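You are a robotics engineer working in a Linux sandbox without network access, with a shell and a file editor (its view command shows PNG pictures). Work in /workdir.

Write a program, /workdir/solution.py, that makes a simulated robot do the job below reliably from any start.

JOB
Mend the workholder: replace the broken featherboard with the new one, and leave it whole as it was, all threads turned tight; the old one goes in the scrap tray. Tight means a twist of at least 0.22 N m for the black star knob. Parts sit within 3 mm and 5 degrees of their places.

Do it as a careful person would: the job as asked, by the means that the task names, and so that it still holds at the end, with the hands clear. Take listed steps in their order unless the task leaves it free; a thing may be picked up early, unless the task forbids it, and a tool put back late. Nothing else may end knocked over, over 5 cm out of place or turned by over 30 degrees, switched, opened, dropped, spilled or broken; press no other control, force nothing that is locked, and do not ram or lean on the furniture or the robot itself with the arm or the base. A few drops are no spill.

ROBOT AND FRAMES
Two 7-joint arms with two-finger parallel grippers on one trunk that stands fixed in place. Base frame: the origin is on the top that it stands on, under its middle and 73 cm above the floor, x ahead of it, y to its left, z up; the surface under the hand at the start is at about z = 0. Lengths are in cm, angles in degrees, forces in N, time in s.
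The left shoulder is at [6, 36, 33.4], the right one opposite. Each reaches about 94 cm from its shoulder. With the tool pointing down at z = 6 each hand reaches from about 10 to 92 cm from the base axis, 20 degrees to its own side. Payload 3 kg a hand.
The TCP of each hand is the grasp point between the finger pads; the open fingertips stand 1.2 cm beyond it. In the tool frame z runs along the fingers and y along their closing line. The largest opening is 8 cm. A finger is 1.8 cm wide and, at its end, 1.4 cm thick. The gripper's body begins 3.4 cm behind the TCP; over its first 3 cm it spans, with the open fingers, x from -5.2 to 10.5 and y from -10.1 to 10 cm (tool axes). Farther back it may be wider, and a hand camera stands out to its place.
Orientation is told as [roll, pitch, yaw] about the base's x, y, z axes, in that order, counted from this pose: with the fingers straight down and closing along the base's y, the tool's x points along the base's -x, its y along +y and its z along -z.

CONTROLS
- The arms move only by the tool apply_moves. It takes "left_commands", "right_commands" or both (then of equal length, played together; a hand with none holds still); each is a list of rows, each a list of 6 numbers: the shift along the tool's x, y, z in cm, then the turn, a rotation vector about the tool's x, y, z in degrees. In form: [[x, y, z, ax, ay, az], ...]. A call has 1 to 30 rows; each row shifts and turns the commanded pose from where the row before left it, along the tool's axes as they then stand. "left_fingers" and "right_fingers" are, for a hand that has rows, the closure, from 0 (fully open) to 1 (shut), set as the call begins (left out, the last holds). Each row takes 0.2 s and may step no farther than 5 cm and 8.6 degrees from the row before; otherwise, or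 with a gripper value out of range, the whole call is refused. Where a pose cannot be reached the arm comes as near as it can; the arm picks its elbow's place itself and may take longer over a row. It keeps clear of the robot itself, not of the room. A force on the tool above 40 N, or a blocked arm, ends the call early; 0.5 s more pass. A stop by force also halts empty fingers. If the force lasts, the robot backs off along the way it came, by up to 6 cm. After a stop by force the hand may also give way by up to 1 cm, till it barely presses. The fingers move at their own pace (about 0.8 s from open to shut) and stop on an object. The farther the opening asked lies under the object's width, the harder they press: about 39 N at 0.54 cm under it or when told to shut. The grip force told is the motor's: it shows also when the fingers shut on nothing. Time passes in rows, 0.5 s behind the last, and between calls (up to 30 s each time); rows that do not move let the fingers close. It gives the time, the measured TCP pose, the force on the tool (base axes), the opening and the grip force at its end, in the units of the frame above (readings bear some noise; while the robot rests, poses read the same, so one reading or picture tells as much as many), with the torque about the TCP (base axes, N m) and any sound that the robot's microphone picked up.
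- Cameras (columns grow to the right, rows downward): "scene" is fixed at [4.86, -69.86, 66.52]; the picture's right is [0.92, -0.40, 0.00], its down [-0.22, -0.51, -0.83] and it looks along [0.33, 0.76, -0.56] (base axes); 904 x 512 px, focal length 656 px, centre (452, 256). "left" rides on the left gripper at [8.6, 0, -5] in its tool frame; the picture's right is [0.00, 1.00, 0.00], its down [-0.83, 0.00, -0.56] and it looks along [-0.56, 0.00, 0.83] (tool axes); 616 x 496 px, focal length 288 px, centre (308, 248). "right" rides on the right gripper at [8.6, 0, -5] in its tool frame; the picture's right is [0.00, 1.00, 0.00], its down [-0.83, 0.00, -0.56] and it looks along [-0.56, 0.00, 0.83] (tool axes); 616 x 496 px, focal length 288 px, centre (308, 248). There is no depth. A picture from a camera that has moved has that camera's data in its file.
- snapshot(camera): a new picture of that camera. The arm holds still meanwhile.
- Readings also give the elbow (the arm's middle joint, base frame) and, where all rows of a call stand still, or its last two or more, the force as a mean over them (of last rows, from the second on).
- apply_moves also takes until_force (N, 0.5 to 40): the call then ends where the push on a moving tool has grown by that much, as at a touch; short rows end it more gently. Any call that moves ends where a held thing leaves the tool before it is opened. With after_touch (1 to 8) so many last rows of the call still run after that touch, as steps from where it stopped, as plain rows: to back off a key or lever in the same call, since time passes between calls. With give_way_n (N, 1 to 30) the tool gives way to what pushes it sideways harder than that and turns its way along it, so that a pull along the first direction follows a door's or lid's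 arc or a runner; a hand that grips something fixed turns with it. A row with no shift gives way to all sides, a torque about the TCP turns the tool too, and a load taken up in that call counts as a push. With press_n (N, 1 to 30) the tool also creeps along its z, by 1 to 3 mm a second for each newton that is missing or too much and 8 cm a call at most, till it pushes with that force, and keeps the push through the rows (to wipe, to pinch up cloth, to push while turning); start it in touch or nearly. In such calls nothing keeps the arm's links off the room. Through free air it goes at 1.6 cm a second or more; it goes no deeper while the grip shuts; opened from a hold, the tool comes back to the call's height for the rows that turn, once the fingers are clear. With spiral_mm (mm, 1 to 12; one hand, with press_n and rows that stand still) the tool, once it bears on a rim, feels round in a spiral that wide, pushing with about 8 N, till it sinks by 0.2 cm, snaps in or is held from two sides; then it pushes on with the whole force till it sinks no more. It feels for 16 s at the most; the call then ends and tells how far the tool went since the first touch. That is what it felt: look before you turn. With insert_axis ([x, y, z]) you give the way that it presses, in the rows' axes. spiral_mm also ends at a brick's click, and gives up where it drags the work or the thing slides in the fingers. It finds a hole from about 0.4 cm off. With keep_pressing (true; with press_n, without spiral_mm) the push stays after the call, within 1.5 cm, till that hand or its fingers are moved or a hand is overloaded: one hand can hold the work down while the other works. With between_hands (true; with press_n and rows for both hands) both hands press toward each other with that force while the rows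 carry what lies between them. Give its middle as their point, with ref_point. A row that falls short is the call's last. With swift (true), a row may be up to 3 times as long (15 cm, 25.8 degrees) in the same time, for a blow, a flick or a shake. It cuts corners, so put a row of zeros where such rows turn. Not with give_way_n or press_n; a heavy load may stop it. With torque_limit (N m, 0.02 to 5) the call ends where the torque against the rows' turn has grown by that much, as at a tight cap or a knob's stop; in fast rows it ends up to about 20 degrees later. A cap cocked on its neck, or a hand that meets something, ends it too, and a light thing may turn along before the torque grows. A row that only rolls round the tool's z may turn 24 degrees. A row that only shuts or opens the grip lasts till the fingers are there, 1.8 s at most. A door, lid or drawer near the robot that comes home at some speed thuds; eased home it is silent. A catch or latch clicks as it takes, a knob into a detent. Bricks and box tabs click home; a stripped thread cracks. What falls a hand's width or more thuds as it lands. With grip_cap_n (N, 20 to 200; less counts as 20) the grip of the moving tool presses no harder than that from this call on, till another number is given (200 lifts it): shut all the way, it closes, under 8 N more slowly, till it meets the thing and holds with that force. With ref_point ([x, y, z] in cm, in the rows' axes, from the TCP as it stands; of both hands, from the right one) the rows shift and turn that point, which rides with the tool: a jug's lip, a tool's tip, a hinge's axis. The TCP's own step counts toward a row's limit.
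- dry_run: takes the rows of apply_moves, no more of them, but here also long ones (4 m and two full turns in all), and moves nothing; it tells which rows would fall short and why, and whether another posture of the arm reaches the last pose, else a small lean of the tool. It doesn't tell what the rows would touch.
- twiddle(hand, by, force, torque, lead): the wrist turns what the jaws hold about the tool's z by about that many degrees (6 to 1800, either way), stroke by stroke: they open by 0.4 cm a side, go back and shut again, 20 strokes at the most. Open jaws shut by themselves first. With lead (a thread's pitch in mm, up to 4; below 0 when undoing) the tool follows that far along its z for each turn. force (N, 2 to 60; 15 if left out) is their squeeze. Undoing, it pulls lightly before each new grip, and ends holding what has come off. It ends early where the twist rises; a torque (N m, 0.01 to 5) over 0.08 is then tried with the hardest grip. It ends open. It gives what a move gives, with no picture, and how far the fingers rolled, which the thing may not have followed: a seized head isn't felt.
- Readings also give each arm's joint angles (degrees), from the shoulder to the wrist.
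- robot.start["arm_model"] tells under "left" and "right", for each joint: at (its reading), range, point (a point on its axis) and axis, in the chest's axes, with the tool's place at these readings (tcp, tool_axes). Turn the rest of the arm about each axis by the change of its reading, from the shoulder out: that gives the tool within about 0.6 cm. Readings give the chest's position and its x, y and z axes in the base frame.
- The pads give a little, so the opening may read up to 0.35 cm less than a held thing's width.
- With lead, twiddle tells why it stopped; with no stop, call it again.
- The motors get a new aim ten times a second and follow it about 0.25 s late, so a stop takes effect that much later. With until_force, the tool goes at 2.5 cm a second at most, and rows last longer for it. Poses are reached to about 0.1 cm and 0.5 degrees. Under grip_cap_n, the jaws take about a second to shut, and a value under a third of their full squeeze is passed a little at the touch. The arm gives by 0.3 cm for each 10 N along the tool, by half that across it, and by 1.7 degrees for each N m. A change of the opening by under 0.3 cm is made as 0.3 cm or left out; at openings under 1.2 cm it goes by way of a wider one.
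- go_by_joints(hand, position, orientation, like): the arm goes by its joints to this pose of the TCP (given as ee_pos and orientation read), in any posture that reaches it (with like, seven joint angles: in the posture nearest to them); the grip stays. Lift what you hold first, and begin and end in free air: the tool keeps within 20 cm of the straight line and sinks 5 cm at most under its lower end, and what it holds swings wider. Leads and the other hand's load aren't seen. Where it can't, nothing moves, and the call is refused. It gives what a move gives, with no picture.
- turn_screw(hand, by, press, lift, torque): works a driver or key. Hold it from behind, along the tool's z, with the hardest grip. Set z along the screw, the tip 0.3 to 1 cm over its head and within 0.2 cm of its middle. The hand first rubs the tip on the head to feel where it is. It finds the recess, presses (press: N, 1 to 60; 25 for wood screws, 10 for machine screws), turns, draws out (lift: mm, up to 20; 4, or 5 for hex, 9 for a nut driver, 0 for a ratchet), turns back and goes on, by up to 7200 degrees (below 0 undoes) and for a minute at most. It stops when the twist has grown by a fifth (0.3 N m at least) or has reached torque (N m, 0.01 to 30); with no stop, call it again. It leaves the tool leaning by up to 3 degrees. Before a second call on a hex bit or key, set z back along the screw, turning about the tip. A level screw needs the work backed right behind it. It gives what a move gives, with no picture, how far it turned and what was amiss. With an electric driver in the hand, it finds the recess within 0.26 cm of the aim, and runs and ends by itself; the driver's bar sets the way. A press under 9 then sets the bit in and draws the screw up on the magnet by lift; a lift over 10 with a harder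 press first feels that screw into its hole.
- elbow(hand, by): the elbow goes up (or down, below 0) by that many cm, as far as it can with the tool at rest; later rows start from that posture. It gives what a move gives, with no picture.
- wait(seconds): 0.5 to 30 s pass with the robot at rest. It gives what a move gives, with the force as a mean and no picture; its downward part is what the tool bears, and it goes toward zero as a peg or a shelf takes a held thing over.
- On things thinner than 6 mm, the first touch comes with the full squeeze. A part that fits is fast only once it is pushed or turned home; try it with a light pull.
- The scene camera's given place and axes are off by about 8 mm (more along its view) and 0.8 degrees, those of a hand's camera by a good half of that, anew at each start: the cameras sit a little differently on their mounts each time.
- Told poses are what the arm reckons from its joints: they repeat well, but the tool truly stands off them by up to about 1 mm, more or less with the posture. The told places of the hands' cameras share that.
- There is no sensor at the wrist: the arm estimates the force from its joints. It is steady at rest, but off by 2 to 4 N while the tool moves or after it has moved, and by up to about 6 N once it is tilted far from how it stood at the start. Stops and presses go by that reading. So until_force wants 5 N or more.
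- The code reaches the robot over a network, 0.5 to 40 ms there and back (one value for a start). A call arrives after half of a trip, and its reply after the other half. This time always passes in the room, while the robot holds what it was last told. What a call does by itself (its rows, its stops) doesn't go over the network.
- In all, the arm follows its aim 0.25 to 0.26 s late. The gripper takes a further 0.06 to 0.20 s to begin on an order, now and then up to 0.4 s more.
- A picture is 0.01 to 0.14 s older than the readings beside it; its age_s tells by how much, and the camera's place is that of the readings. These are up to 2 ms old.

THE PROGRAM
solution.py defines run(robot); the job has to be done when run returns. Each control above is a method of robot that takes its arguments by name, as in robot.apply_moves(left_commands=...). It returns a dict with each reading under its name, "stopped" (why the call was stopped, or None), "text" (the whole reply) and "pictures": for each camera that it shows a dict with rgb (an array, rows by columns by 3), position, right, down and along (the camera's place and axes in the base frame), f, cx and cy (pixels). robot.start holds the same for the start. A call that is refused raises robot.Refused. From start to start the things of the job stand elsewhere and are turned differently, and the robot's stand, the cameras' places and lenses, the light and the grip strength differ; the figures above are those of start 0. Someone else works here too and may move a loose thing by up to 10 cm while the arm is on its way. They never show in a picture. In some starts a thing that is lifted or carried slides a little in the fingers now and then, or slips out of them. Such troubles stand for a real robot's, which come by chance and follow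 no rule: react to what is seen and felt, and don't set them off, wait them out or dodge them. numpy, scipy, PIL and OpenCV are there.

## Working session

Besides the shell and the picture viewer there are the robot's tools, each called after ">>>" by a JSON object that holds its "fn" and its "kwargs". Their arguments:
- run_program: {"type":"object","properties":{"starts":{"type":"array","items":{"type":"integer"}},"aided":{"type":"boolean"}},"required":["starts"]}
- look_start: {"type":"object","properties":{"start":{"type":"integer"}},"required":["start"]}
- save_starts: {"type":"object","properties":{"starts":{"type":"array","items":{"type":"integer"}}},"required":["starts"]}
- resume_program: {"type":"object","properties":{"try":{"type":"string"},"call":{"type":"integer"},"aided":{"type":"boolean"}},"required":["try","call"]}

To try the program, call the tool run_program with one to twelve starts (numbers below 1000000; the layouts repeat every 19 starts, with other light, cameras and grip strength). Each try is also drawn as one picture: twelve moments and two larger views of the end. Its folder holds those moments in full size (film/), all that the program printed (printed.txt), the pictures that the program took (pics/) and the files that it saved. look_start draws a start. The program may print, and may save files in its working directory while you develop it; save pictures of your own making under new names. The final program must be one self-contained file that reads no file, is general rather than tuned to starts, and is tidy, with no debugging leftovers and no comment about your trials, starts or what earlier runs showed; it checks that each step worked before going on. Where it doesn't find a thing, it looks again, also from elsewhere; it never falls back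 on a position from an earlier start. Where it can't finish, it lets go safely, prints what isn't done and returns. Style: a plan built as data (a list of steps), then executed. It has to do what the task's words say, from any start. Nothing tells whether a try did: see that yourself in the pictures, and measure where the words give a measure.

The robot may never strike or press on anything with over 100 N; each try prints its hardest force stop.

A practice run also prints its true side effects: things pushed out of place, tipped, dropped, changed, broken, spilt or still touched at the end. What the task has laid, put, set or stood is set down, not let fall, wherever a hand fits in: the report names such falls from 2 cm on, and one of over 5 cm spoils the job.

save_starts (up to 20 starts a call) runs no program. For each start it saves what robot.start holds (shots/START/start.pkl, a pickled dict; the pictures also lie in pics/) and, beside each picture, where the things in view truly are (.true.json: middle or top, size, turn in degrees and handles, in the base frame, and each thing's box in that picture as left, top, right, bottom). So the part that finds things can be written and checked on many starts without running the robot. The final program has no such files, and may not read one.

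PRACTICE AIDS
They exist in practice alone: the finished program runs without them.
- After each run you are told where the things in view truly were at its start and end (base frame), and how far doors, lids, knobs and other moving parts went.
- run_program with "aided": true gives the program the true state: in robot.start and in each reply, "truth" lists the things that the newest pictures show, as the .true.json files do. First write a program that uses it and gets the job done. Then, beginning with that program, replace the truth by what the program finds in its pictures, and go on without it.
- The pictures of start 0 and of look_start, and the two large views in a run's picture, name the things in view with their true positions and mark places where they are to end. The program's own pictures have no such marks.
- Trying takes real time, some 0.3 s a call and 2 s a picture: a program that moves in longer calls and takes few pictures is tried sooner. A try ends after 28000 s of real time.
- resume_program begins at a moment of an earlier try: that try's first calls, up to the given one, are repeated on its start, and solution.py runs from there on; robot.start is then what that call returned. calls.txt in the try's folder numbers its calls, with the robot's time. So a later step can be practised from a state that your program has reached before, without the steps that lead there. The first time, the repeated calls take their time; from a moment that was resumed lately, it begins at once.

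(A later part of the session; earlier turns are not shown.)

```bash
cd /workdir && sed -n 1,380p dev/src/d_job.py
```

```text
# ---------------------------------------------------------------- the things of the job

HOVER = 13.5             # height of the TCP between moves, clear of the whole stack
LOWEST_OVER_STUDS = 3.97  # any lower, and the gripper's body meets the studs
NO_WAY = 100.0           # the cost of what cannot be done
FOUND = 0.55             # the rating from which a thing counts as seen


@dataclass(eq=False)
class Thing:
    """Something on the table, with its pose as last seen."""
    name: str
    kind: Kind
    frame: np.ndarray = None

    def blocks(self):
        return [] if self.frame is None else blocks_at(self.frame, self.kind.shape.blocks)


@dataclass(eq=False)
class Part(Thing):
    """A part of the workholder, and how the fingers take it."""
    seat: np.ndarray = None   # its place in the workholder's frame
    width: float = 0.0        # between the pads
    middle: float = 0.0       # height of the middle of the gripped faces
    hold: float = 0.0         # height of the TCP in the grip
    turns: int = 2            # how many ways round it can be gripped
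    shifts: tuple = (0.0,)    # where along its x it can be gripped
    seated: bool = True


def make_parts():
    board = dict(width=5.4, middle=0.7, shifts=(0.0, 2.0, 4.0, -2.0, -4.0))
    parts = [
        Part("broken featherboard", OLD_BOARD, seat=pose(z=1.8), hold=1.75, **board),
        Part("new featherboard", NEW_BOARD, seat=pose(z=1.8), hold=1.75, seated=False, **board),
        Part("spacer", SPACER, seat=pose(z=3.2), width=4.0, middle=1.0, hold=1.6, shifts=(0.0, 3.0, -3.0)),
        Part("orange featherboard", ORANGE_BOARD, seat=pose(z=5.2), hold=1.4, **board),
    ]
    for end, x in zip(("rear", "front"), STUDS):
        parts.append(Part(f"{end} washer", WASHER, seat=pose(x, z=6.6), width=2.8, middle=0.4, hold=1.35, turns=24))
        parts.append(Part(f"{end} knob", KNOB, seat=pose(x, z=7.4), width=3.8, middle=2.05, hold=2.2, turns=6))
    return {part.name: part for part in parts}


STUD_BLOCKS = [block(rectangle(x - 0.8, x + 0.8, -0.8, 0.8), 0, STUD_TOP) for x in STUDS]
FULL_STACK = [block(rectangle(-6.5, 13.4, -2.7, 2.7), 0, 6.6), block(rectangle(-6.2, 6.2, -2.2, 2.2), 0, 10.1)]
TRUNK = [block(circle(7, count=8), 0, 100)]
ASSEMBLY = Kind(Shape().add(PLATE.shape, pose()).add(ORANGE_BOARD.shape, pose(z=5.2)), ANY, ANY, ANY)


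def hovering(tool):
    return shifted(tool, z=max(HOVER - tool[2, 3], 2.0))


def turned(frame, pivot, yaw, z=0.0):
    """A pose turned about the upright line through pivot, and raised."""
    return pose(*pivot[:2], z, yaw) @ pose(*-np.asarray(pivot[:2])) @ frame


def grid(*ranges):
    return np.array(list(itertools.product(*ranges)), float)


def span(reach, step):
    return np.arange(-reach, reach + step / 2, step)


def cheapest(options, extra):
    """The option for which its own cost, listed with it in rising order, plus extra is least."""
    best = (NO_WAY, None)
    for cost, option in options:
        if cost >= best[0]:
            break
        best = min(best, (cost + extra(option), option), key=lambda pair: pair[0])
    return best


class Scene:
    """Where everything is, and where the hands can go."""

    def __init__(self, arms):
        self.arms = arms
        self.plate = Thing("workholder", PLATE)
        self.leaflet = Thing("leaflet", LEAFLET)
        self.tray = Thing("scrap tray", TRAY)
        self.parts = make_parts()

    def seat(self, part):
        return self.plate.frame @ part.seat

    def seat_parts(self):
        for part in self.parts.values():
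            if part.seated:
                part.frame = self.seat(part)

    def blocks(self, but=None, workholder=True):
        """The blocks of everything on the table, but for one thing and perhaps the workholder."""
        held = [arm.part for arm in self.arms]
        things = [self.leaflet, self.tray] + [part for part in self.parts.values() if workholder or not part.seated]
        blocks = [planes for thing in things if thing is not but and thing not in held for planes in thing.blocks()]
        if workholder and self.plate.frame is not None and but is not self.plate:
            blocks += self.plate.blocks() + blocks_at(self.plate.frame, STUD_BLOCKS)
        return blocks

    def robot_blocks(self, arm):
        """What of the robot itself this arm has to keep away from."""
        blocks = list(TRUNK)
        for other in self.arms:
            blocks.append(block(circle(9 if other is arm else 11, *other.shoulder[:2], 8), 0, 45))
            if other is not arm:
                blocks.append(block(circle(12, *other.aim[:2, 3], 8), other.aim[2, 3] - 2, 100))
        return blocks

    @staticmethod
    def hindrance(arm, tool, opening, blocks):
        """The cost of having the hand at a pose and right above it: 0 if easy, NO_WAY if it cannot be."""
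        above = hovering(tool)
        strain = max(arm.strain(tool), arm.strain(above))
        if strain > 1:
            return NO_WAY
        body = placed(tool, BODY)
        fingers = placed(tool, finger_points(opening))
        body_gap = min(clearance(np.vstack([body, placed(above, BODY)]), blocks), body[:, 2].min())
        finger_gap = clearance(fingers, blocks)
        if body_gap < 0.2 or finger_gap < -0.3 or fingers[:, 2].min() < 0.1:
            return NO_WAY
        return 4 * strain ** 2 + 2 * max(0, 2 - body_gap) + 6 * max(0, 0.6 - finger_gap)

    def hindrance_at(self, arm, part, frame, grasp, on_studs, more=()):
        """The cost of having the part at frame with this grasp, the fingers open round it."""
        blocks = self.blocks(part, not on_studs) + self.robot_blocks(arm) + list(more)
        return self.hindrance(arm, frame @ inverse(grasp), part.width + 1.2, blocks)

    @staticmethod
    def grasps(part, on_studs):
        """The poses that the part can have in the tool's axes, with their costs."""
        options = []
        for turn, x, tilt, back in grid(range(part.turns), part.shifts, (0, 15, -15, 30, -30), (0, 0.3)):
            yaw = 360 * turn / part.turns
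            tool = pose(x, 0, part.middle, yaw) @ pose(pitch=180 + tilt) @ pose(z=part.middle - part.hold - back)
            reverse = part.kind.period == 360 and turn == 1
            if not (on_studs and (x or tilt or back)):
                options.append((0.4 * abs(x) + 0.15 * abs(tilt) + 3 * back + 0.7 * reverse, inverse(tool)))
        return sorted(options, key=lambda option: option[0])

    def holds(self, part, frame, on_studs):
        """The ways to take the part at frame: (cost, arm, grasp), the best first."""
        options = []
        for own, grasp in self.grasps(part, on_studs):
            if options and own > min(option[0] for option in options) + 5:
                break
            for arm in self.arms:
                cost = own + 1.5 * (not arm.calibrated) + self.hindrance_at(arm, part, frame, grasp, on_studs)
                if cost < NO_WAY:
                    options.append((cost, arm, grasp))
        return sorted(options, key=lambda option: option[0])

    def places(self, part, target):
        """The poses at which the part may end on the studs, in the tray or on the table, with their costs."""
        if target == "studs":
            step = 15 if part.turns > 2 else part.kind.period
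            return [(0.0, self.seat(part) @ pose(yaw=yaw)) for yaw in np.arange(0, 360, step)]
        if target == "tray":
            return [(abs(x), self.tray.frame @ pose(x, yaw=yaw) @ pose(-3.43, z=TRAY_FLOOR))
                    for x in (0, 1, -1) for yaw in (0, 180)]
        spots = grid(span(35, 2.5) + 3.5, span(35, 2.5), [0], [0], [0], np.arange(0, 360, 30))
        frames = self.plate.frame @ twists(spots[np.hypot(spots[:, 0] - 3.5, spots[:, 1]) < 36])
        outline = part.kind.shape.edges[::5, 0]
        points = outline @ frames[:, :3, :3].transpose(0, 2, 1) + frames[:, None, :3, 3]
        gap = clearance(points, self.blocks(part) + self.robot_blocks(None))
        local = inverse(self.plate.frame) @ frames
        costs = (0.06 * np.linalg.norm(local[:, :2, 3], axis=1) + 0.3 * np.abs(local[:, 1, 0])
                 + 0.1 * np.maximum(local[:, 1, 3], 0) + np.maximum(5 - gap, 0))
        return [(costs[i], frames[i]) for i in np.argsort(costs) if gap[i] > 3]

    def berth(self, arm, part, grasp, target, places):
        """The best of the places for a part held with this grasp, and its cost."""
        more = [] if target == "studs" else blocks_at(self.plate.frame, FULL_STACK)
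        return cheapest(places, lambda frame: self.hindrance_at(arm, part, frame, grasp, target == "studs", more))

    def direct(self, part, holds, target, places):
        """The best of the holds for taking the part straight to one of the places: (cost, (arm, grasp))."""
        options = [(cost, (arm, grasp)) for cost, arm, grasp in holds]
        return cheapest(options, lambda hold: self.berth(hold[0], part, hold[1], target, places)[0])

    def route(self, part, target):
        """The arm and grasp to take the part with, and where to put it down on the way, if that is needed."""
        holds, places = self.holds(part, part.frame, part.seated), self.places(part, target)
        cost, hold = self.direct(part, holds, target, places)
        if target == "table" or cost < 6:
            return hold, None

        def by_way_of(frame):
            first = self.direct(part, holds[:6], "table", [(0.0, frame)])[0]
            return first if first >= NO_WAY else first + self.direct(
                part, self.holds(part, frame, False), target, places)[0]

        longer, stopover = cheapest(self.places(part, "table")[::7], by_way_of)
        if longer + 3 < cost:
            return self.direct(part, holds[:6], "table", [(0.0, stopover)])[1], stopover
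        return hold, None

    def viewpoint(self, arm, thing, wish):
        """A pose near the wished one from which the hand's camera sees the thing well."""
        hiding = self.blocks(thing, workholder=thing is not self.plate)
        blocks = self.blocks() + self.robot_blocks(arm)
        points = thing.kind.shape.points(thing.frame)
        points = points[points[:, 2] > points[:, 2].mean() - 0.01][::3]
        moves = grid((0, 5, -5, 10, -10, 17, -17), (0, 5, -5, 10, -10, 17, -17), (0, 6, 14), (0, 40, -40, 90, -90, 180))
        costs = 0.1 * np.linalg.norm(moves[:, :3], axis=1) + 0.01 * np.abs(moves[:, 3])
        options = ((costs[i], shifted(turned(wish, wish[:3, 3], moves[i, 3]), *moves[i, :3])) for i in np.argsort(costs))
        return cheapest(options, lambda tool: self.hindrance(arm, tool, arm.opening, blocks) + 10 * max(
            0, 0.75 - arm.share_in_sight(tool, points, hiding)))

    def path(self, arm, goal):
        """Poses that lead up, round the shoulder at the lowest clear height, and down to the goal."""
        blocks = self.blocks() + self.robot_blocks(arm)
        points = np.vstack([BODY, finger_points(arm.opening)])
        if arm.part:
            points = np.vstack([points, arm.part.kind.shape.points(arm.grasp)])
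        stride = 3.0 if arm.part else 4.0
        options = []
        for height in (0, HOVER, 17, 22, 30, 38):
            start, end = (shifted(tool, z=max(height - tool[2, 3], 0)) for tool in (arm.aim, goal))
            middle = arm.sweep(start, end, stride)
            gap = min(clearance(placed(tool, points), blocks) for tool in middle)
            ends = min(clearance(placed(tool, points), blocks) for tool in (arm.aim, goal))
            rise, fall = (line_to(a, b, stride) if a[2, 3] != b[2, 3] else [] for a, b in ((arm.aim, start), (end, goal)))
            options.append((min(gap - min(ends - 0.1, 1.5), 0), -height, rise + middle + fall))
            if options[-1][0] == 0:
                break
        return max(options, key=lambda option: option[:2])[2]


# ---------------------------------------------------------------- doing the job

STROKE = 240.0       # the turn of one stroke on a knob
TIGHT = 0.5          # N m asked for at the wrist, well above the least that counts as tight
ATTEMPTS = 6


class Job:
    """The steps of the plan, and the moves that they are made of."""

    def __init__(self, robot):
        self.arms = [Arm(robot, side) for side in ("left", "right")]
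        self.scene = Scene(self.arms)

    # ---- moving about

    def lookout(self, arm, swing=0.0, roll=0.0, tilt=22.0, height=56.0):
        """A pose high over the table in front of the arm's base."""
        bearing = np.radians(arm.home_bearing - arm.sense * swing)
        return arm.tool_at(36, np.degrees(bearing), height, roll, -tilt * np.sin(bearing), tilt * np.cos(bearing))

    def move(self, arm, goal):
        stopped = arm.follow(self.scene.path(arm, goal))
        if stopped or not arm.settle():
            raise Trouble(stopped or f"the {arm.side} hand fell short")

    def rest(self, arm):
        if np.linalg.norm(step_between(arm.aim, self.lookout(arm))) > 3:
            arm.glide(shifted(arm.aim, z=max(32 - arm.aim[2, 3], 1)), 4.0)
            self.move(arm, self.lookout(arm))

    def travel(self, arm, goal):
        """Takes a hand through free air, with the other one out of the way."""
        for other in self.arms:
            if other is not arm:
                self.rest(other)
        self.move(arm, goal)
        arm.raise_elbow()

    def feel_down(self, arm, tool, stride=0.25, force=7):
        """Goes down to a pose, ready to stop at a touch; tells whether there was one."""
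        stopped = arm.glide(tool, stride, until_force=force)
        self.check_grip(arm)
        return bool(stopped)

    def lift(self, arm):
        stopped = arm.glide(hovering(arm.aim), 1.0 if arm.part else 2.5)
        self.check_grip(arm)
        if stopped:
            raise Trouble(stopped)

    @staticmethod
    def check_grip(arm):
        if arm.part and ("left the" in (arm.reply["stopped"] or "") or arm.opening < arm.part.width - 1.0):
            raise Trouble(f"the {arm.part.name} left the fingers")

    # ---- looking

    def spot(self, view, thing, radius):
        """Looks for a thing in a view, at its last place and within radius of it."""
        view.veil(view.own + self.scene.blocks(thing) + self.twins(thing))
        steps = grid(span(1.2, 0.3), span(1.2, 0.3), [0], [0], [0], span(30, 5) if thing.kind is KNOB else span(3, 1.5))
        guesses = nudged(np.tile(thing.frame, (len(steps), 1, 1)), steps)
        frame, score = search([view], thing.kind, guesses, (0.2, 0.2, 0, 0, 0, 2), (1, 1, 0, 0, 0, 5))
        if radius:
            other, better = lying_about([view], thing.kind, thing.frame[:3, 3], radius)
            if better > score + 0.05:
                return other, better, False
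        return frame, score, True

    def twins(self, thing):
        """Blocks that hide the other parts of the same kind."""
        return [block(circle(other.kind.size + 0.6, *other.frame[:2, 3], 8), other.frame[2, 3], other.frame[2, 3] + 3.5)
                for other in self.scene.parts.values()
                if other.kind is thing.kind and other is not thing and other.frame is not None]

    def sight(self, arm, thing, wish, radius=13.0):
        """Looks at a thing from near the wished pose, and tells whether it is still where it was."""
        viewpoint = self.scene.viewpoint(arm, thing, wish)[1]
        if viewpoint is None:
            raise Trouble(f"no view of the {thing.name}")
        self.travel(arm, viewpoint)
        frame, score, in_place = self.spot(arm.look(), thing, radius)
        if score < FOUND:
            if isinstance(thing, Part):
                thing.seated = False
            self.hunt(thing)
            return False
        thing.frame = frame
        if isinstance(thing, Part) and not in_place:
            thing.seated = False
        return in_place

    def hunt(self, thing):
        """Looks for a thing that is not at its place: round about first, then all over the table."""
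        last = thing.frame
        for yaw in (0, 120, 240):
            wish = pose(*last[:2, 3], 26, yaw) @ DOWN
            options = [(*self.scene.viewpoint(arm, thing, wish), arm) for arm in self.free_arms()]
            cost, viewpoint, arm = min(options, key=lambda option: option[0] + 2 * (not option[2].calibrated))
            if viewpoint is not None:
                self.travel(arm, viewpoint)
                frame, score, _ = self.spot(arm.look(), thing, 30)
                if score > FOUND:
                    thing.frame = frame
                    return
        self.survey([thing])

    def free_arms(self):
        """The arms that may move: the one that holds something, or else both."""
        return [arm for arm in self.arms if arm.part] or self.arms

    def survey(self, things=None):
        """Finds things from high above, from more and more places."""
        scene = self.scene
        missing = list(things or (scene.plate, scene.leaflet, scene.tray, scene.parts["new featherboard"]))
        views = []
        for swing, roll, tilt in ((0, 0, 22), (35, 0, 22), (0, 70, 5), (0, -70, 5), (0, 0, 0), (35, -70, 5)):
            for arm in self.free_arms():
                self.travel(arm, self.lookout(arm, swing, roll, tilt))
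                views.append(arm.look())
            for thing in list(missing):
                for view in views:
                    view.veil(view.own + scene.blocks(thing) + self.twins(thing))
                found = [lying_about([view], thing.kind, np.array([40.0, 0, 0]), 85) for view in views[-2:]]
                frames = np.array([frame for frame, _ in found])
                scores = rating(views, thing.kind, frames, 0.8) * (np.array([score for _, score in found]) > FOUND)
                if scores.max() > 0.65:
                    thing.frame = frames[scores.argmax()]
                    missing.remove(thing)
                    scene.seat_parts()
                elif thing is scene.plate:
                    break
            if not missing:
                return
        if missing != [scene.leaflet]:
            raise Trouble(f"the {missing[0].name} is nowhere to be seen")

    def calibrate(self, arm, thing, kind):
        """Measures how the camera sits on the hand, and with that the thing, from views all round it."""
        views, alone = [], []
        middle = kind.shape.points(thing.frame).mean(0)
        for turn, aside in ((90, 7), (90, -7), (0, 0), (-90, -7), (-90, 7)):
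```

```bash
cd /workdir && sed -n 381,800p dev/src/d_job.py
```

```text
            radius, bearing = arm.joint_like(pose(*middle) @ DOWN)[:2]
            wish = arm.tool_at(radius, bearing, middle[2] + 16, MIDDLE_ROLL + turn) @ pose(-2, aside)
            viewpoint = self.scene.viewpoint(arm, thing, wish)[1]
            if viewpoint is None:
                continue
            self.travel(arm, viewpoint)
            view = arm.look(self.scene.blocks(thing))
            steps = grid(span(2, 0.5), span(2, 0.5), span(1.8, 0.6), [0], [0], [0])
            frame, score = search([view], kind, nudged(np.tile(thing.frame, (len(steps), 1, 1)), steps),
                                  (0.3, 0.3, 0.4, 0.6, 0.6, 1.5), (1, 1, 1, 1, 1, 2), coloured=False)
            if score > FOUND:
                views.append(view)
                alone.append(frame)
        if len(views) < 4:
            raise Trouble(f"too few good views of the {thing.name}")
        frame = thing.frame @ twists(np.mean([step_between(thing.frame, one) for one in alone], 0) * (1, 1, 0, 0, 0, 1))
        mount = twists(np.mean([step_between(view.camera, frame @ inverse(one) @ view.camera)
                                for view, one in zip(views, alone)], 0))
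        for view in views:
            view.camera = view.camera @ mount
        for reaches in ((8, 6, 4, 3, 2), (2, 2, 2)):
            thing.frame = frame
            self.scene.seat_parts()
            for view in views:
                view.veil(view.own + self.scene.blocks(thing))
            frame, correction = refine(views, kind.shape, frame, (1, 1, 0, 0, 0, 3), reaches, (0.6, 0.6, 1, 0.7, 0.7, 0.7))
            mount = mount @ correction
        if min(edge_match([view], kind, frame[None])[0] for view in views) < FOUND:
            raise Trouble(f"the views of the {thing.name} do not agree")
        thing.frame, arm.mount, arm.calibrated = frame, arm.mount @ mount, True
        self.scene.seat_parts()

    def measure_workholder(self):
        scene = self.scene
        knobs = [scene.parts[f"{end} knob"] for end in ("rear", "front")]
        boards = [scene.parts["broken featherboard"]]
        costs = [sum(min([hold[0] for hold in scene.holds(part, part.frame, True) if hold[1] is arm], default=NO_WAY)
                     for part in knobs + boards) for arm in self.arms]
        self.calibrate(self.arms[int(np.argmin(costs))], scene.plate, ASSEMBLY)

    def look_in_hand(self, arm):
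        """Measures how the held part sits in the fingers."""
        view = arm.look(with_part=False)
        view.camera = inverse(view.tool) @ view.camera
        for slide, swing in ((1.25, 9), (3.0, 60)):
            steps = grid(span(slide, 0.25), [0], np.arange(-0.5, slide, 0.25), [0], span(swing, 3), [0])
            grasp, score = search([view], arm.part.kind, nudged(np.tile(arm.grasp, (len(steps), 1, 1)), steps),
                                  (0.15, 0.05, 0.15, 0.5, 2, 0.5), (0.5, 0.1, 0.5, 1, 4, 1), coloured=False)
            if score > 0.62:
                break
        if score < 0.45:
            raise Trouble(f"the {arm.part.name} does not sit in the fingers as it should")
        arm.grasp = grasp

    # ---- taking and putting

    def take(self, part, target):
        """Picks a part up for the way to its target; gives the arm and a stopover, if it needs one."""
        for _ in range(4):
            hold, stopover = self.scene.route(part, target)
            if hold is None:
                raise Trouble(f"no way to take the {part.name} to the {target}")
            arm, grasp = hold
            before = part.frame
            if not self.sight(arm, part, hovering(part.frame @ inverse(grasp))):
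                continue
            if arm.calibrated:
                break
            self.calibrate(arm, part, part.kind)
        else:
            raise Trouble(f"the {part.name} is not where it was")
        if part.seated:
            part.frame = self.scene.seat(part) @ pose(yaw=heading((inverse(self.scene.seat(part)) @ part.frame)[:, 0])
                                                      * (part.kind is KNOB))
        elif part.kind is WASHER:
            part.frame = turned(part.frame, part.frame[:3, 3], heading(before[:, 0]) - heading(part.frame[:, 0]))
        tool = part.frame @ inverse(grasp)
        if part.seated:
            tool[2, 3] = max(tool[2, 3], LOWEST_OVER_STUDS)
        self.reach_for(arm, part, tool)
        if part.seated and part.kind is KNOB:
            self.unscrew(arm, part)
        else:
            self.grip(arm, part)
        arm.part, arm.grasp, part.seated = part, inverse(arm.tool) @ part.frame, False
        self.lift(arm)
        return arm, stopover

    def reach_for(self, arm, part, tool):
        """Puts the open fingers round a part."""
        arm.fingers(min(part.width + 1.7, 8))
        self.travel(arm, hovering(tool))
        top = part.kind.shape.points(part.frame)[:, 2].max()
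        near = shifted(tool, z=max(top + 1.2 + 0.8 - tool[2, 3], 0.5))
        if arm.glide(near, 1.5) or (self.feel_down(arm, tool, 0.4, 9) and arm.tool[2, 3] > tool[2, 3] + 0.3):
            raise Trouble(f"something is in the way of the {part.name}")

    @staticmethod
    def grip(arm, part):
        arm.fingers(0)
        if abs(arm.opening - part.width + 0.05) > 0.35:
            raise Trouble(f"the fingers did not get the {part.name}")

    def let_go(self, arm, gap=1.2):
        part, arm.part = arm.part, None
        part.frame = arm.tool @ arm.grasp
        arm.fingers(min(arm.opening + gap, 8))
        self.lift(arm)

    def bring_over(self, arm, target, places):
        """Carries the held part to above the best of the places; gives that place."""
        for measured in (False, True):
            place = self.scene.berth(arm, arm.part, arm.grasp, target, places)[1]
            if place is None:
                return None
            if not measured or apart(place @ inverse(arm.grasp), arm.aim) > 2:
                self.travel(arm, hovering(place @ inverse(arm.grasp)))
                self.check_grip(arm)
            if not measured:
                self.look_in_hand(arm)
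                places = [(cost + 0.05 * np.linalg.norm(step_between(place, frame)), frame) for cost, frame in places]
                places.sort(key=lambda option: option[0])
        return place

    def set_down(self, arm, target, places):
        """Lowers the held part on to one of the places till it touches, and lets go."""
        part = arm.part
        place = self.bring_over(arm, target, places)
        if place is None:
            raise Trouble(f"no place to put the {part.name} down")
        tool = place @ inverse(arm.grasp)
        arm.glide(hovering(tool), 2.0)
        arm.glide(shifted(tool, z=3.5), 1.5)
        self.check_grip(arm)
        blocked = self.feel_down(arm, shifted(tool, z=0.6), 0.5, 9)
        if blocked or not self.feel_down(arm, shifted(tool, z=-0.7), 0.2, 6):
            self.lift(arm)
            raise Trouble(f"the {part.name} did not come to rest where it should")
        self.let_go(arm, 0.7 if target == "tray" else 1.2)
        part.frame = place

    def slide_on(self, arm):
        """Lowers the held part over the studs; a knob only on to the stud's tip."""
        part = arm.part
        place = self.bring_over(arm, "studs", self.scene.places(part, "studs"))
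        if place is None:
            raise Trouble(f"the {part.name} sits too crooked in the fingers")
        seat = place @ inverse(arm.grasp)
        tip = shifted(seat, z=STUD_TOP - place[2, 3])
        arm.glide(hovering(tip), 2.0)
        arm.glide(shifted(tip, z=0.5), 0.7)
        self.check_grip(arm)
        drift = (arm.aim - arm.tool)[:2, 3]
        tip, seat = shifted(tip, *drift), shifted(seat, *drift)
        arm.glide(shifted(tip, z=0.35))
        needed = 0.08 if part.kind is KNOB else 0.5
        self.feel_down(arm, shifted(tip, z=-0.8), 0.15, 8)
        if arm.tool[2, 3] > tip[2, 3] - needed:
            arm.follow([arm.aim] * 10, press_n=10, spiral_mm=4, insert_axis=(-arm.aim[2, :3]).tolist())
            self.check_grip(arm)
            if arm.tool[2, 3] > tip[2, 3] - needed:
                self.lift(arm)
                raise Trouble(f"the {part.name} did not go over the studs")
        if part.kind is not KNOB:
            depth = max(seat[2, 3] - 0.2, LOWEST_OVER_STUDS)
            self.feel_down(arm, shifted(arm.aim, z=min(depth - arm.aim[2, 3], -0.01)), 0.4, 15)
            if arm.tool[2, 3] > max(seat[2, 3], LOWEST_OVER_STUDS) + 0.35:
                arm.follow([arm.aim] * 10, press_n=15, give_way_n=3)

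    # ---- the knobs

    def wind(self, arm, knob, yaw, per_row=24.0, threaded=True, **options):
        """Turns the hand about the knob's stud, following its thread; gives why it stopped."""
        start, count = arm.aim, int(np.ceil(abs(yaw) / per_row - 1e-6))
        axis = self.scene.seat(knob)[:3, 3]
        lead = PITCH / 360 * threaded
        path = [turned(start, axis, turn, turn * lead) for turn in np.linspace(0, yaw, count + 1)[1:]]
        stopped = arm.follow(path, **options)
        if threaded:
            done = yaw if not stopped else yaw / 2 + wrapped(heading(arm.tool[:, 0]) - heading(start[:, 0]) - yaw / 2)
            knob.frame = turned(knob.frame, axis, done, done * lead)
        return stopped

    @staticmethod
    def turn_left(arm, way):
        """The yaw that is left to the end of a stroke, anticlockwise (way 1) or clockwise (way -1)."""
        return arm.sense * (MIDDLE_ROLL - arm.read("joint angles")[6]) + way * STROKE / 2

    def regrip(self, arm, knob, way):
        """Lets go of a knob on its stud, turns back, and takes it again across its flats."""
        arm.fingers(knob.width + 1.4)
        yaw = heading(-arm.aim[:, 0])
        yaw += wrapped(heading(knob.frame[:, 0]) - yaw, 60)
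        arm.glide(pose(*knob.frame[:3, 3], yaw) @ pose(z=knob.hold) @ DOWN)
        self.wind(arm, knob, -way * 60 * np.floor(-way * self.turn_left(arm, -way) / 60 + 0.25), threaded=False)
        self.grip(arm, knob)
        knob.frame = pose(*knob.frame[:3, 3], heading(arm.aim[:, 0]))

    def on_thread(self, arm):
        """Pulls lightly at the held knob, and tells whether the thread holds it."""
        start = arm.aim
        if self.feel_down(arm, shifted(start, z=0.7), 0.15, 8) and arm.tool[2, 3] < start[2, 3] + 0.45:
            arm.glide(start)
            return True
        return False

    def unscrew(self, arm, knob):
        for _ in range(16):
            self.regrip(arm, knob, 1)
            if self.wind(arm, knob, self.turn_left(arm, 1)):
                raise Trouble(f"the {knob.name} is stuck")
            if knob.frame[2, 3] > STUD_TOP - 0.45:
                grasp = inverse(arm.tool) @ knob.frame
                if not self.on_thread(arm):
                    knob.frame = arm.tool @ grasp
                    return
        raise Trouble(f"the {knob.name} does not come off")

    def start_thread(self, arm, knob):
        """Turns the held knob back on the stud's tip, then on till the thread has taken it."""
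        arm.glide(shifted(arm.aim, *(arm.tool - arm.aim)[:2, 3]))
        knob.frame = arm.tool @ arm.grasp
        self.wind(arm, knob, self.turn_left(arm, 1), 8, threaded=False)
        self.wind(arm, knob, self.turn_left(arm, -1), 8, press_n=5, insert_axis=(-arm.aim[2, :3]).tolist())
        self.check_grip(arm)
        held = arm.tool @ arm.grasp
        if not self.on_thread(arm):
            self.lift(arm)
            raise Trouble(f"the thread did not take the {knob.name}")
        knob.frame = pose(*self.scene.seat(knob)[:2, 3], held[2, 3], heading(held[:, 0]))
        arm.part, knob.seated = None, True

    def screw_down(self, arm, knob):
        """Runs a started knob down its stud till it bears on the washer."""
        for _ in range(16):
            self.regrip(arm, knob, -1)
            near = knob.frame[2, 3] < knob.seat[2, 3] + 0.25
            if self.wind(arm, knob, self.turn_left(arm, -1), 10 if near else 24, torque_limit=0.35 if near else 0.6):
                return
        raise Trouble(f"the {knob.name} does not come to bear")

    def twist_tight(self, arm, knob):
        for _ in range(3):
            self.regrip(arm, knob, -1)
            arm.call("twiddle", by=480, force=30, lead=10 * PITCH, torque=TIGHT)
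            if "rose to the torque" in arm.reply["text"]:
                arm.fingers(knob.width + 1.4)
                self.lift(arm)
                return
            knob.frame = pose(*knob.frame[:3, 3], heading(arm.tool[:, 0]))
        raise Trouble(f"the {knob.name} does not get tight")

    # ---- the steps

    def carry(self, part, target):
        """Takes a part, if no hand has it yet, by any stopovers to above its target; gives the arm."""
        for _ in range(3):
            arm = next((arm for arm in self.arms if arm.part is part), None)
            if arm:
                return arm
            arm, stopover = self.take(part, target)
            if stopover is not None:
                self.set_down(arm, "table", [(0.0, stopover)])
        raise Trouble(f"the {part.name} does not get to the {target}")

    def put_aside(self, part):
        self.set_down(self.carry(part, "table"), "table", self.scene.places(part, "table"))

    def scrap(self, part):
        arm, tray = self.carry(part, "tray"), self.scene.tray
        self.sight(arm, tray, pose(*tray.frame[:2, 3], 20, heading(tray.frame[:, 0])) @ DOWN)
        self.set_down(arm, "tray", self.scene.places(part, "tray"))
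        if not self.sight(arm, part, arm.aim):
            raise Trouble(f"the {part.name} is not in the tray")

    def fit(self, part):
        arm = self.carry(part, "studs")
        self.slide_on(arm)
        self.let_go(arm)
        part.frame, part.seated = self.scene.seat(part), True
        if not self.sight(arm, part, arm.aim):
            raise Trouble(f"the {part.name} is not in its place")

    def screw_on(self, knob):
        arm = self.carry(knob, "studs")
        self.slide_on(arm)
        self.start_thread(arm, knob)
        self.screw_down(arm, knob)
        self.twist_tight(arm, knob)
        knob.frame = self.scene.seat(knob)
        if not self.sight(arm, knob, arm.aim):
            raise Trouble(f"the {knob.name} is not in its place")

    def withdraw(self):
        for arm in self.arms:
            self.rest(arm)

    def recover(self):
        """Brings the hands up into free air, and notes what they have lost."""
        for arm in self.arms:
            if arm.part and arm.opening < arm.part.width - 1.0:
                arm.part.frame = pose(*(arm.tool @ arm.grasp)[:2, 3], 0, heading((arm.tool @ arm.grasp)[:, 0]))
                arm.part = None
            if not arm.part:
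                arm.fingers(7.5)
            arm.glide(hovering(arm.aim) if arm.aim[2, 3] < HOVER else arm.aim, 1.0)
            arm.settle()

    def attempt(self, action, *names):
        """Does a step, trying again after trouble; gives the last trouble if it never worked."""
        for _ in range(ATTEMPTS):
            try:
                getattr(self, action)(*(self.scene.parts[name] for name in names))
                return None
            except Trouble as error:
                trouble = error
                self.recover()
        return trouble


PLAN = [
    ("survey",),
    ("measure_workholder",),
    ("put_aside", "rear knob"),
    ("put_aside", "front knob"),
    ("put_aside", "rear washer"),
    ("put_aside", "front washer"),
    ("put_aside", "orange featherboard"),
    ("put_aside", "spacer"),
    ("scrap", "broken featherboard"),
    ("fit", "new featherboard"),
    ("fit", "spacer"),
    ("fit", "orange featherboard"),
    ("fit", "front washer"),
    ("fit", "rear washer"),
    ("screw_on", "front knob"),
    ("screw_on", "rear knob"),
    ("withdraw",),
]


def run(robot):
    job = Job(robot)
    for number, step in enumerate(PLAN):
        trouble = job.attempt(*step)
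        if trouble:
            print(f"Stopped: {trouble}. Not done:", "; ".join(" ".join(rest) for rest in PLAN[number:]))
            return
    print("The workholder is mended.")
```

>>> {"fn": "run_program", "kwargs": {"starts": [0,1,4,7], "aided": true}}

```text
start 0: the program ran to its end; ended at 409 s after 209 calls; force stops 0; side effects: feather washer1 is still touched; picture: runs/010_start0/film.png
truly, at the start (base frame, cm): new featherboard middle [20.1, -15.5, 0.7], turned 40.0 degrees; walnut spacer middle [40.5, 5.5, 4.2], turned -90.0 degrees; orange featherboard middle [40.5, 2.1, 5.9], turned -90.0 degrees; thick brass washer middle [40.5, 9.5, 7.0], turned -90.0 degrees; thick brass washer middle [40.5, 1.5, 7.0], turned -90.0 degrees; black star knob middle [40.5, 9.5, 8.7], turned -90.0 degrees; black star knob middle [40.5, 1.5, 8.7], turned -90.0 degrees; broken featherboard middle [40.5, 2.1, 2.5], turned -90.0 degrees; feather scrap top [48.2, 34.5, 0.4], turned -74.0 degrees; scrap tray middle [48.2, 34.5, 1.5], turned -74.0 degrees; featherboard leaflet middle [66.5, 2.3, 13.3], turned -92.0 degrees
truly, at the end (base frame, cm): new featherboard middle [20.1, -15.5, 0.7], turned 40.0 degrees; walnut spacer middle [40.5, 5.5, 4.2], turned -90.0 degrees; orange featherboard middle [40.5, 2.1, 5.9], turned -90.0 degrees; thick brass washer middle [28.0, 11.9, 0.4], turned -95.0 degrees; thick brass washer middle [40.5, 1.4, 14.6], turned -90.0 degrees; black star knob middle [25.6, 4.2, 1.4], turned 31.0 degrees; black star knob middle [32.9, -18.5, 1.4], turned -29.0 degrees; broken featherboard middle [40.5, 2.1, 2.5], turned -90.0 degrees; feather scrap top [48.2, 34.5, 0.4], turned -74.0 degrees; featherboard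 leaflet middle [66.5, 2.3, 13.3], turned -92.0 degrees; scrap tray middle [48.2, 34.5, 1.5], turned -74.0 degrees
Stopped: no place to put the front washer down. Not done: put_aside front washer; put_aside orange featherboard; put_aside spacer; scrap broken featherboard; fit new featherboard; fit spacer; fit orange featherboard; fit front washer; fit rear washer; screw_on front knob; screw_on rear knob; withdraw

start 1: the program ran to its end; ended at 920 s after 462 calls; force stops 2, the hardest at 40 N; side effects: feather knob1 is still touched; picture: runs/010_start1/film.png
truly, at the start (base frame, cm): new featherboard middle [31.0, -30.3, 0.7], turned -103.0 degrees; walnut spacer middle [35.5, 0.5, 4.2], turned -90.0 degrees; orange featherboard middle [35.5, -2.9, 5.9], turned -90.0 degrees; thick brass washer middle [35.5, 4.5, 7.0], turned -90.0 degrees; thick brass washer middle [35.5, -3.5, 7.0], turned -90.0 degrees; black star knob middle [35.5, 4.5, 8.7], turned -90.0 degrees; black star knob middle [35.5, -3.5, 8.7], turned -90.0 degrees; broken featherboard middle [35.5, -2.9, 2.5], turned -90.0 degrees; feather scrap top [25.2, 18.2, 0.4], turned -75.0 degrees; featherboard leaflet middle [55.6, -3.5, 13.3], turned -82.0 degrees; scrap tray middle [25.2, 18.2, 1.5], turned -75.0 degrees
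truly, at the end (base frame, cm): new featherboard middle [35.5, -2.9, 2.5], turned -90.0 degrees; walnut spacer middle [35.5, 0.5, 4.2], turned -90.0 degrees; orange featherboard middle [35.5, -2.9, 5.9], turned -89.0 degrees; thick brass washer middle [35.5, 4.5, 7.0], turned -90.0 degrees; thick brass washer middle [35.4, -3.5, 7.0], turned -83.0 degrees; black star knob middle [20.2, -0.6, 1.4], turned -90.0 degrees; black star knob middle [35.5, -3.5, 9.4], turned -137.0 degrees; broken featherboard middle [25.5, 18.3, 1.1], turned -166.0 degrees; feather scrap top [25.2, 18.2, 0.4], turned -75.0 degrees; featherboard leaflet middle [55.6, -3.5, 13.3], turned -82.0 degrees; scrap tray middle [25.2, 18.2, 1.5], turned -75.0 degrees
in wind
    stopped = arm.follow(path, **options)
  File "solution.py", line 654, in follow
    self.reply = self.robot.apply_moves(**{f"{self.side}_commands": rows}, **options)
                 ~~~~~~~~~~~~~~~~~~~~~~^^^^^^^^^^^^^^^^^^^^^^^^^^^^^^^^^^^^^^^^^^^^^^
  File "solution.py", line 1453, in f
    r = getattr(s._r, name)(**kw); _n[0] += 1
           ~~~~~~~~~~~~^^
Refused: row 1 steps farther than a row can; nothing moved

start 4: the program ran to its end; ended at 405 s after 199 calls; force stops 0; side effects: feather washer0 is still touched; picture: runs/010_start4/film.png
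truly, at the start (base frame, cm): new featherboard middle [11.6, 14.8, 0.7], turned 51.0 degrees; walnut spacer middle [25.5, 3.5, 4.2], turned -135.0 degrees; orange featherboard middle [23.0, 1.1, 5.9], turned -135.0 degrees; thick brass washer middle [28.3, 6.4, 7.0], turned -135.0 degrees; thick brass washer middle [22.6, 0.7, 7.0], turned -135.0 degrees; black star knob middle [28.3, 6.4, 8.7], turned -135.0 degrees; black star knob middle [22.6, 0.7, 8.7], turned -135.0 degrees; broken featherboard middle [23.0, 1.1, 2.5], turned -135.0 degrees; feather scrap top [42.4, 27.6, 0.4], turned -165.0 degrees; featherboard leaflet middle [44.9, -12.9, 13.3], turned -135.0 degrees; scrap tray middle [42.4, 27.6, 1.5], turned -165.0 degrees
truly, at the end (base frame, cm): new featherboard middle [11.6, 14.8, 0.7], turned 51.0 degrees; walnut spacer middle [25.5, 3.5, 4.2], turned -135.0 degrees; orange featherboard middle [23.0, 1.1, 5.9], turned -135.0 degrees; thick brass washer middle [-6.9, -18.1, 14.3], turned -135.0 degrees; thick brass washer middle [22.6, 0.7, 7.0], turned -135.0 degrees; black star knob middle [44.3, 8.1, 1.4], turned 15.0 degrees; black star knob middle [32.0, 20.5, 1.4], turned -75.0 degrees; broken featherboard middle [23.0, 1.1, 2.5], turned -135.0 degrees; feather scrap top [42.4, 27.6, 0.4], turned -165.0 degrees
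Stopped: the left hand fell short. Not done: put_aside rear washer; put_aside front washer; put_aside orange featherboard; put_aside spacer; scrap broken featherboard; fit new featherboard; fit spacer; fit orange featherboard; fit front washer; fit rear washer; screw_on front knob; screw_on rear knob; withdraw

start 7: the program ran to its end; ended at 1151 s after 569 calls; force stops 5, the hardest at 46 N; side effects: feather knob0 is still touched; picture: runs/010_start7/film.png
truly, at the start (base frame, cm): new featherboard middle [20.7, 11.5, 0.7], turned 50.0 degrees; walnut spacer middle [35.5, 40.5, 4.2], turned -90.0 degrees; orange featherboard middle [35.5, 37.1, 5.9], turned -90.0 degrees; thick brass washer middle [35.5, 44.5, 7.0], turned -90.0 degrees; thick brass washer middle [35.5, 36.5, 7.0], turned -90.0 degrees; black star knob middle [35.5, 44.5, 8.7], turned -90.0 degrees; black star knob middle [35.5, 36.5, 8.7], turned -90.0 degrees; broken featherboard middle [35.5, 37.1, 2.5], turned -90.0 degrees; featherboard leaflet middle [59.2, 44.4, 13.3], turned -91.0 degrees; scrap tray middle [21.7, 65.9, 1.5], turned -56.0 degrees
truly, at the end (base frame, cm): new featherboard middle [35.4, 37.1, 2.5], turned -90.0 degrees; walnut spacer middle [35.6, 40.4, 4.2], turned -90.0 degrees; orange featherboard middle [35.5, 37.0, 5.9], turned -90.0 degrees; thick brass washer middle [35.4, 44.5, 7.0], turned -30.0 degrees; thick brass washer middle [35.4, 36.5, 7.0], turned 98.0 degrees; black star knob middle [35.5, 44.5, 11.3], turned -121.0 degrees; black star knob middle [35.5, 36.5, 8.7], turned -124.0 degrees; broken featherboard middle [21.7, 66.0, 1.1], turned 34.0 degrees; feather scrap top [21.7, 65.9, 0.4], turned -56.0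 degrees; featherboard leaflet middle [59.2, 44.4, 13.3], turned -91.0 degrees; scrap tray middle [21.7, 65.9, 1.5], turned -56.0 degrees
Stopped: the rear knob did not go over the studs. Not done: screw_on rear knob; withdraw
```

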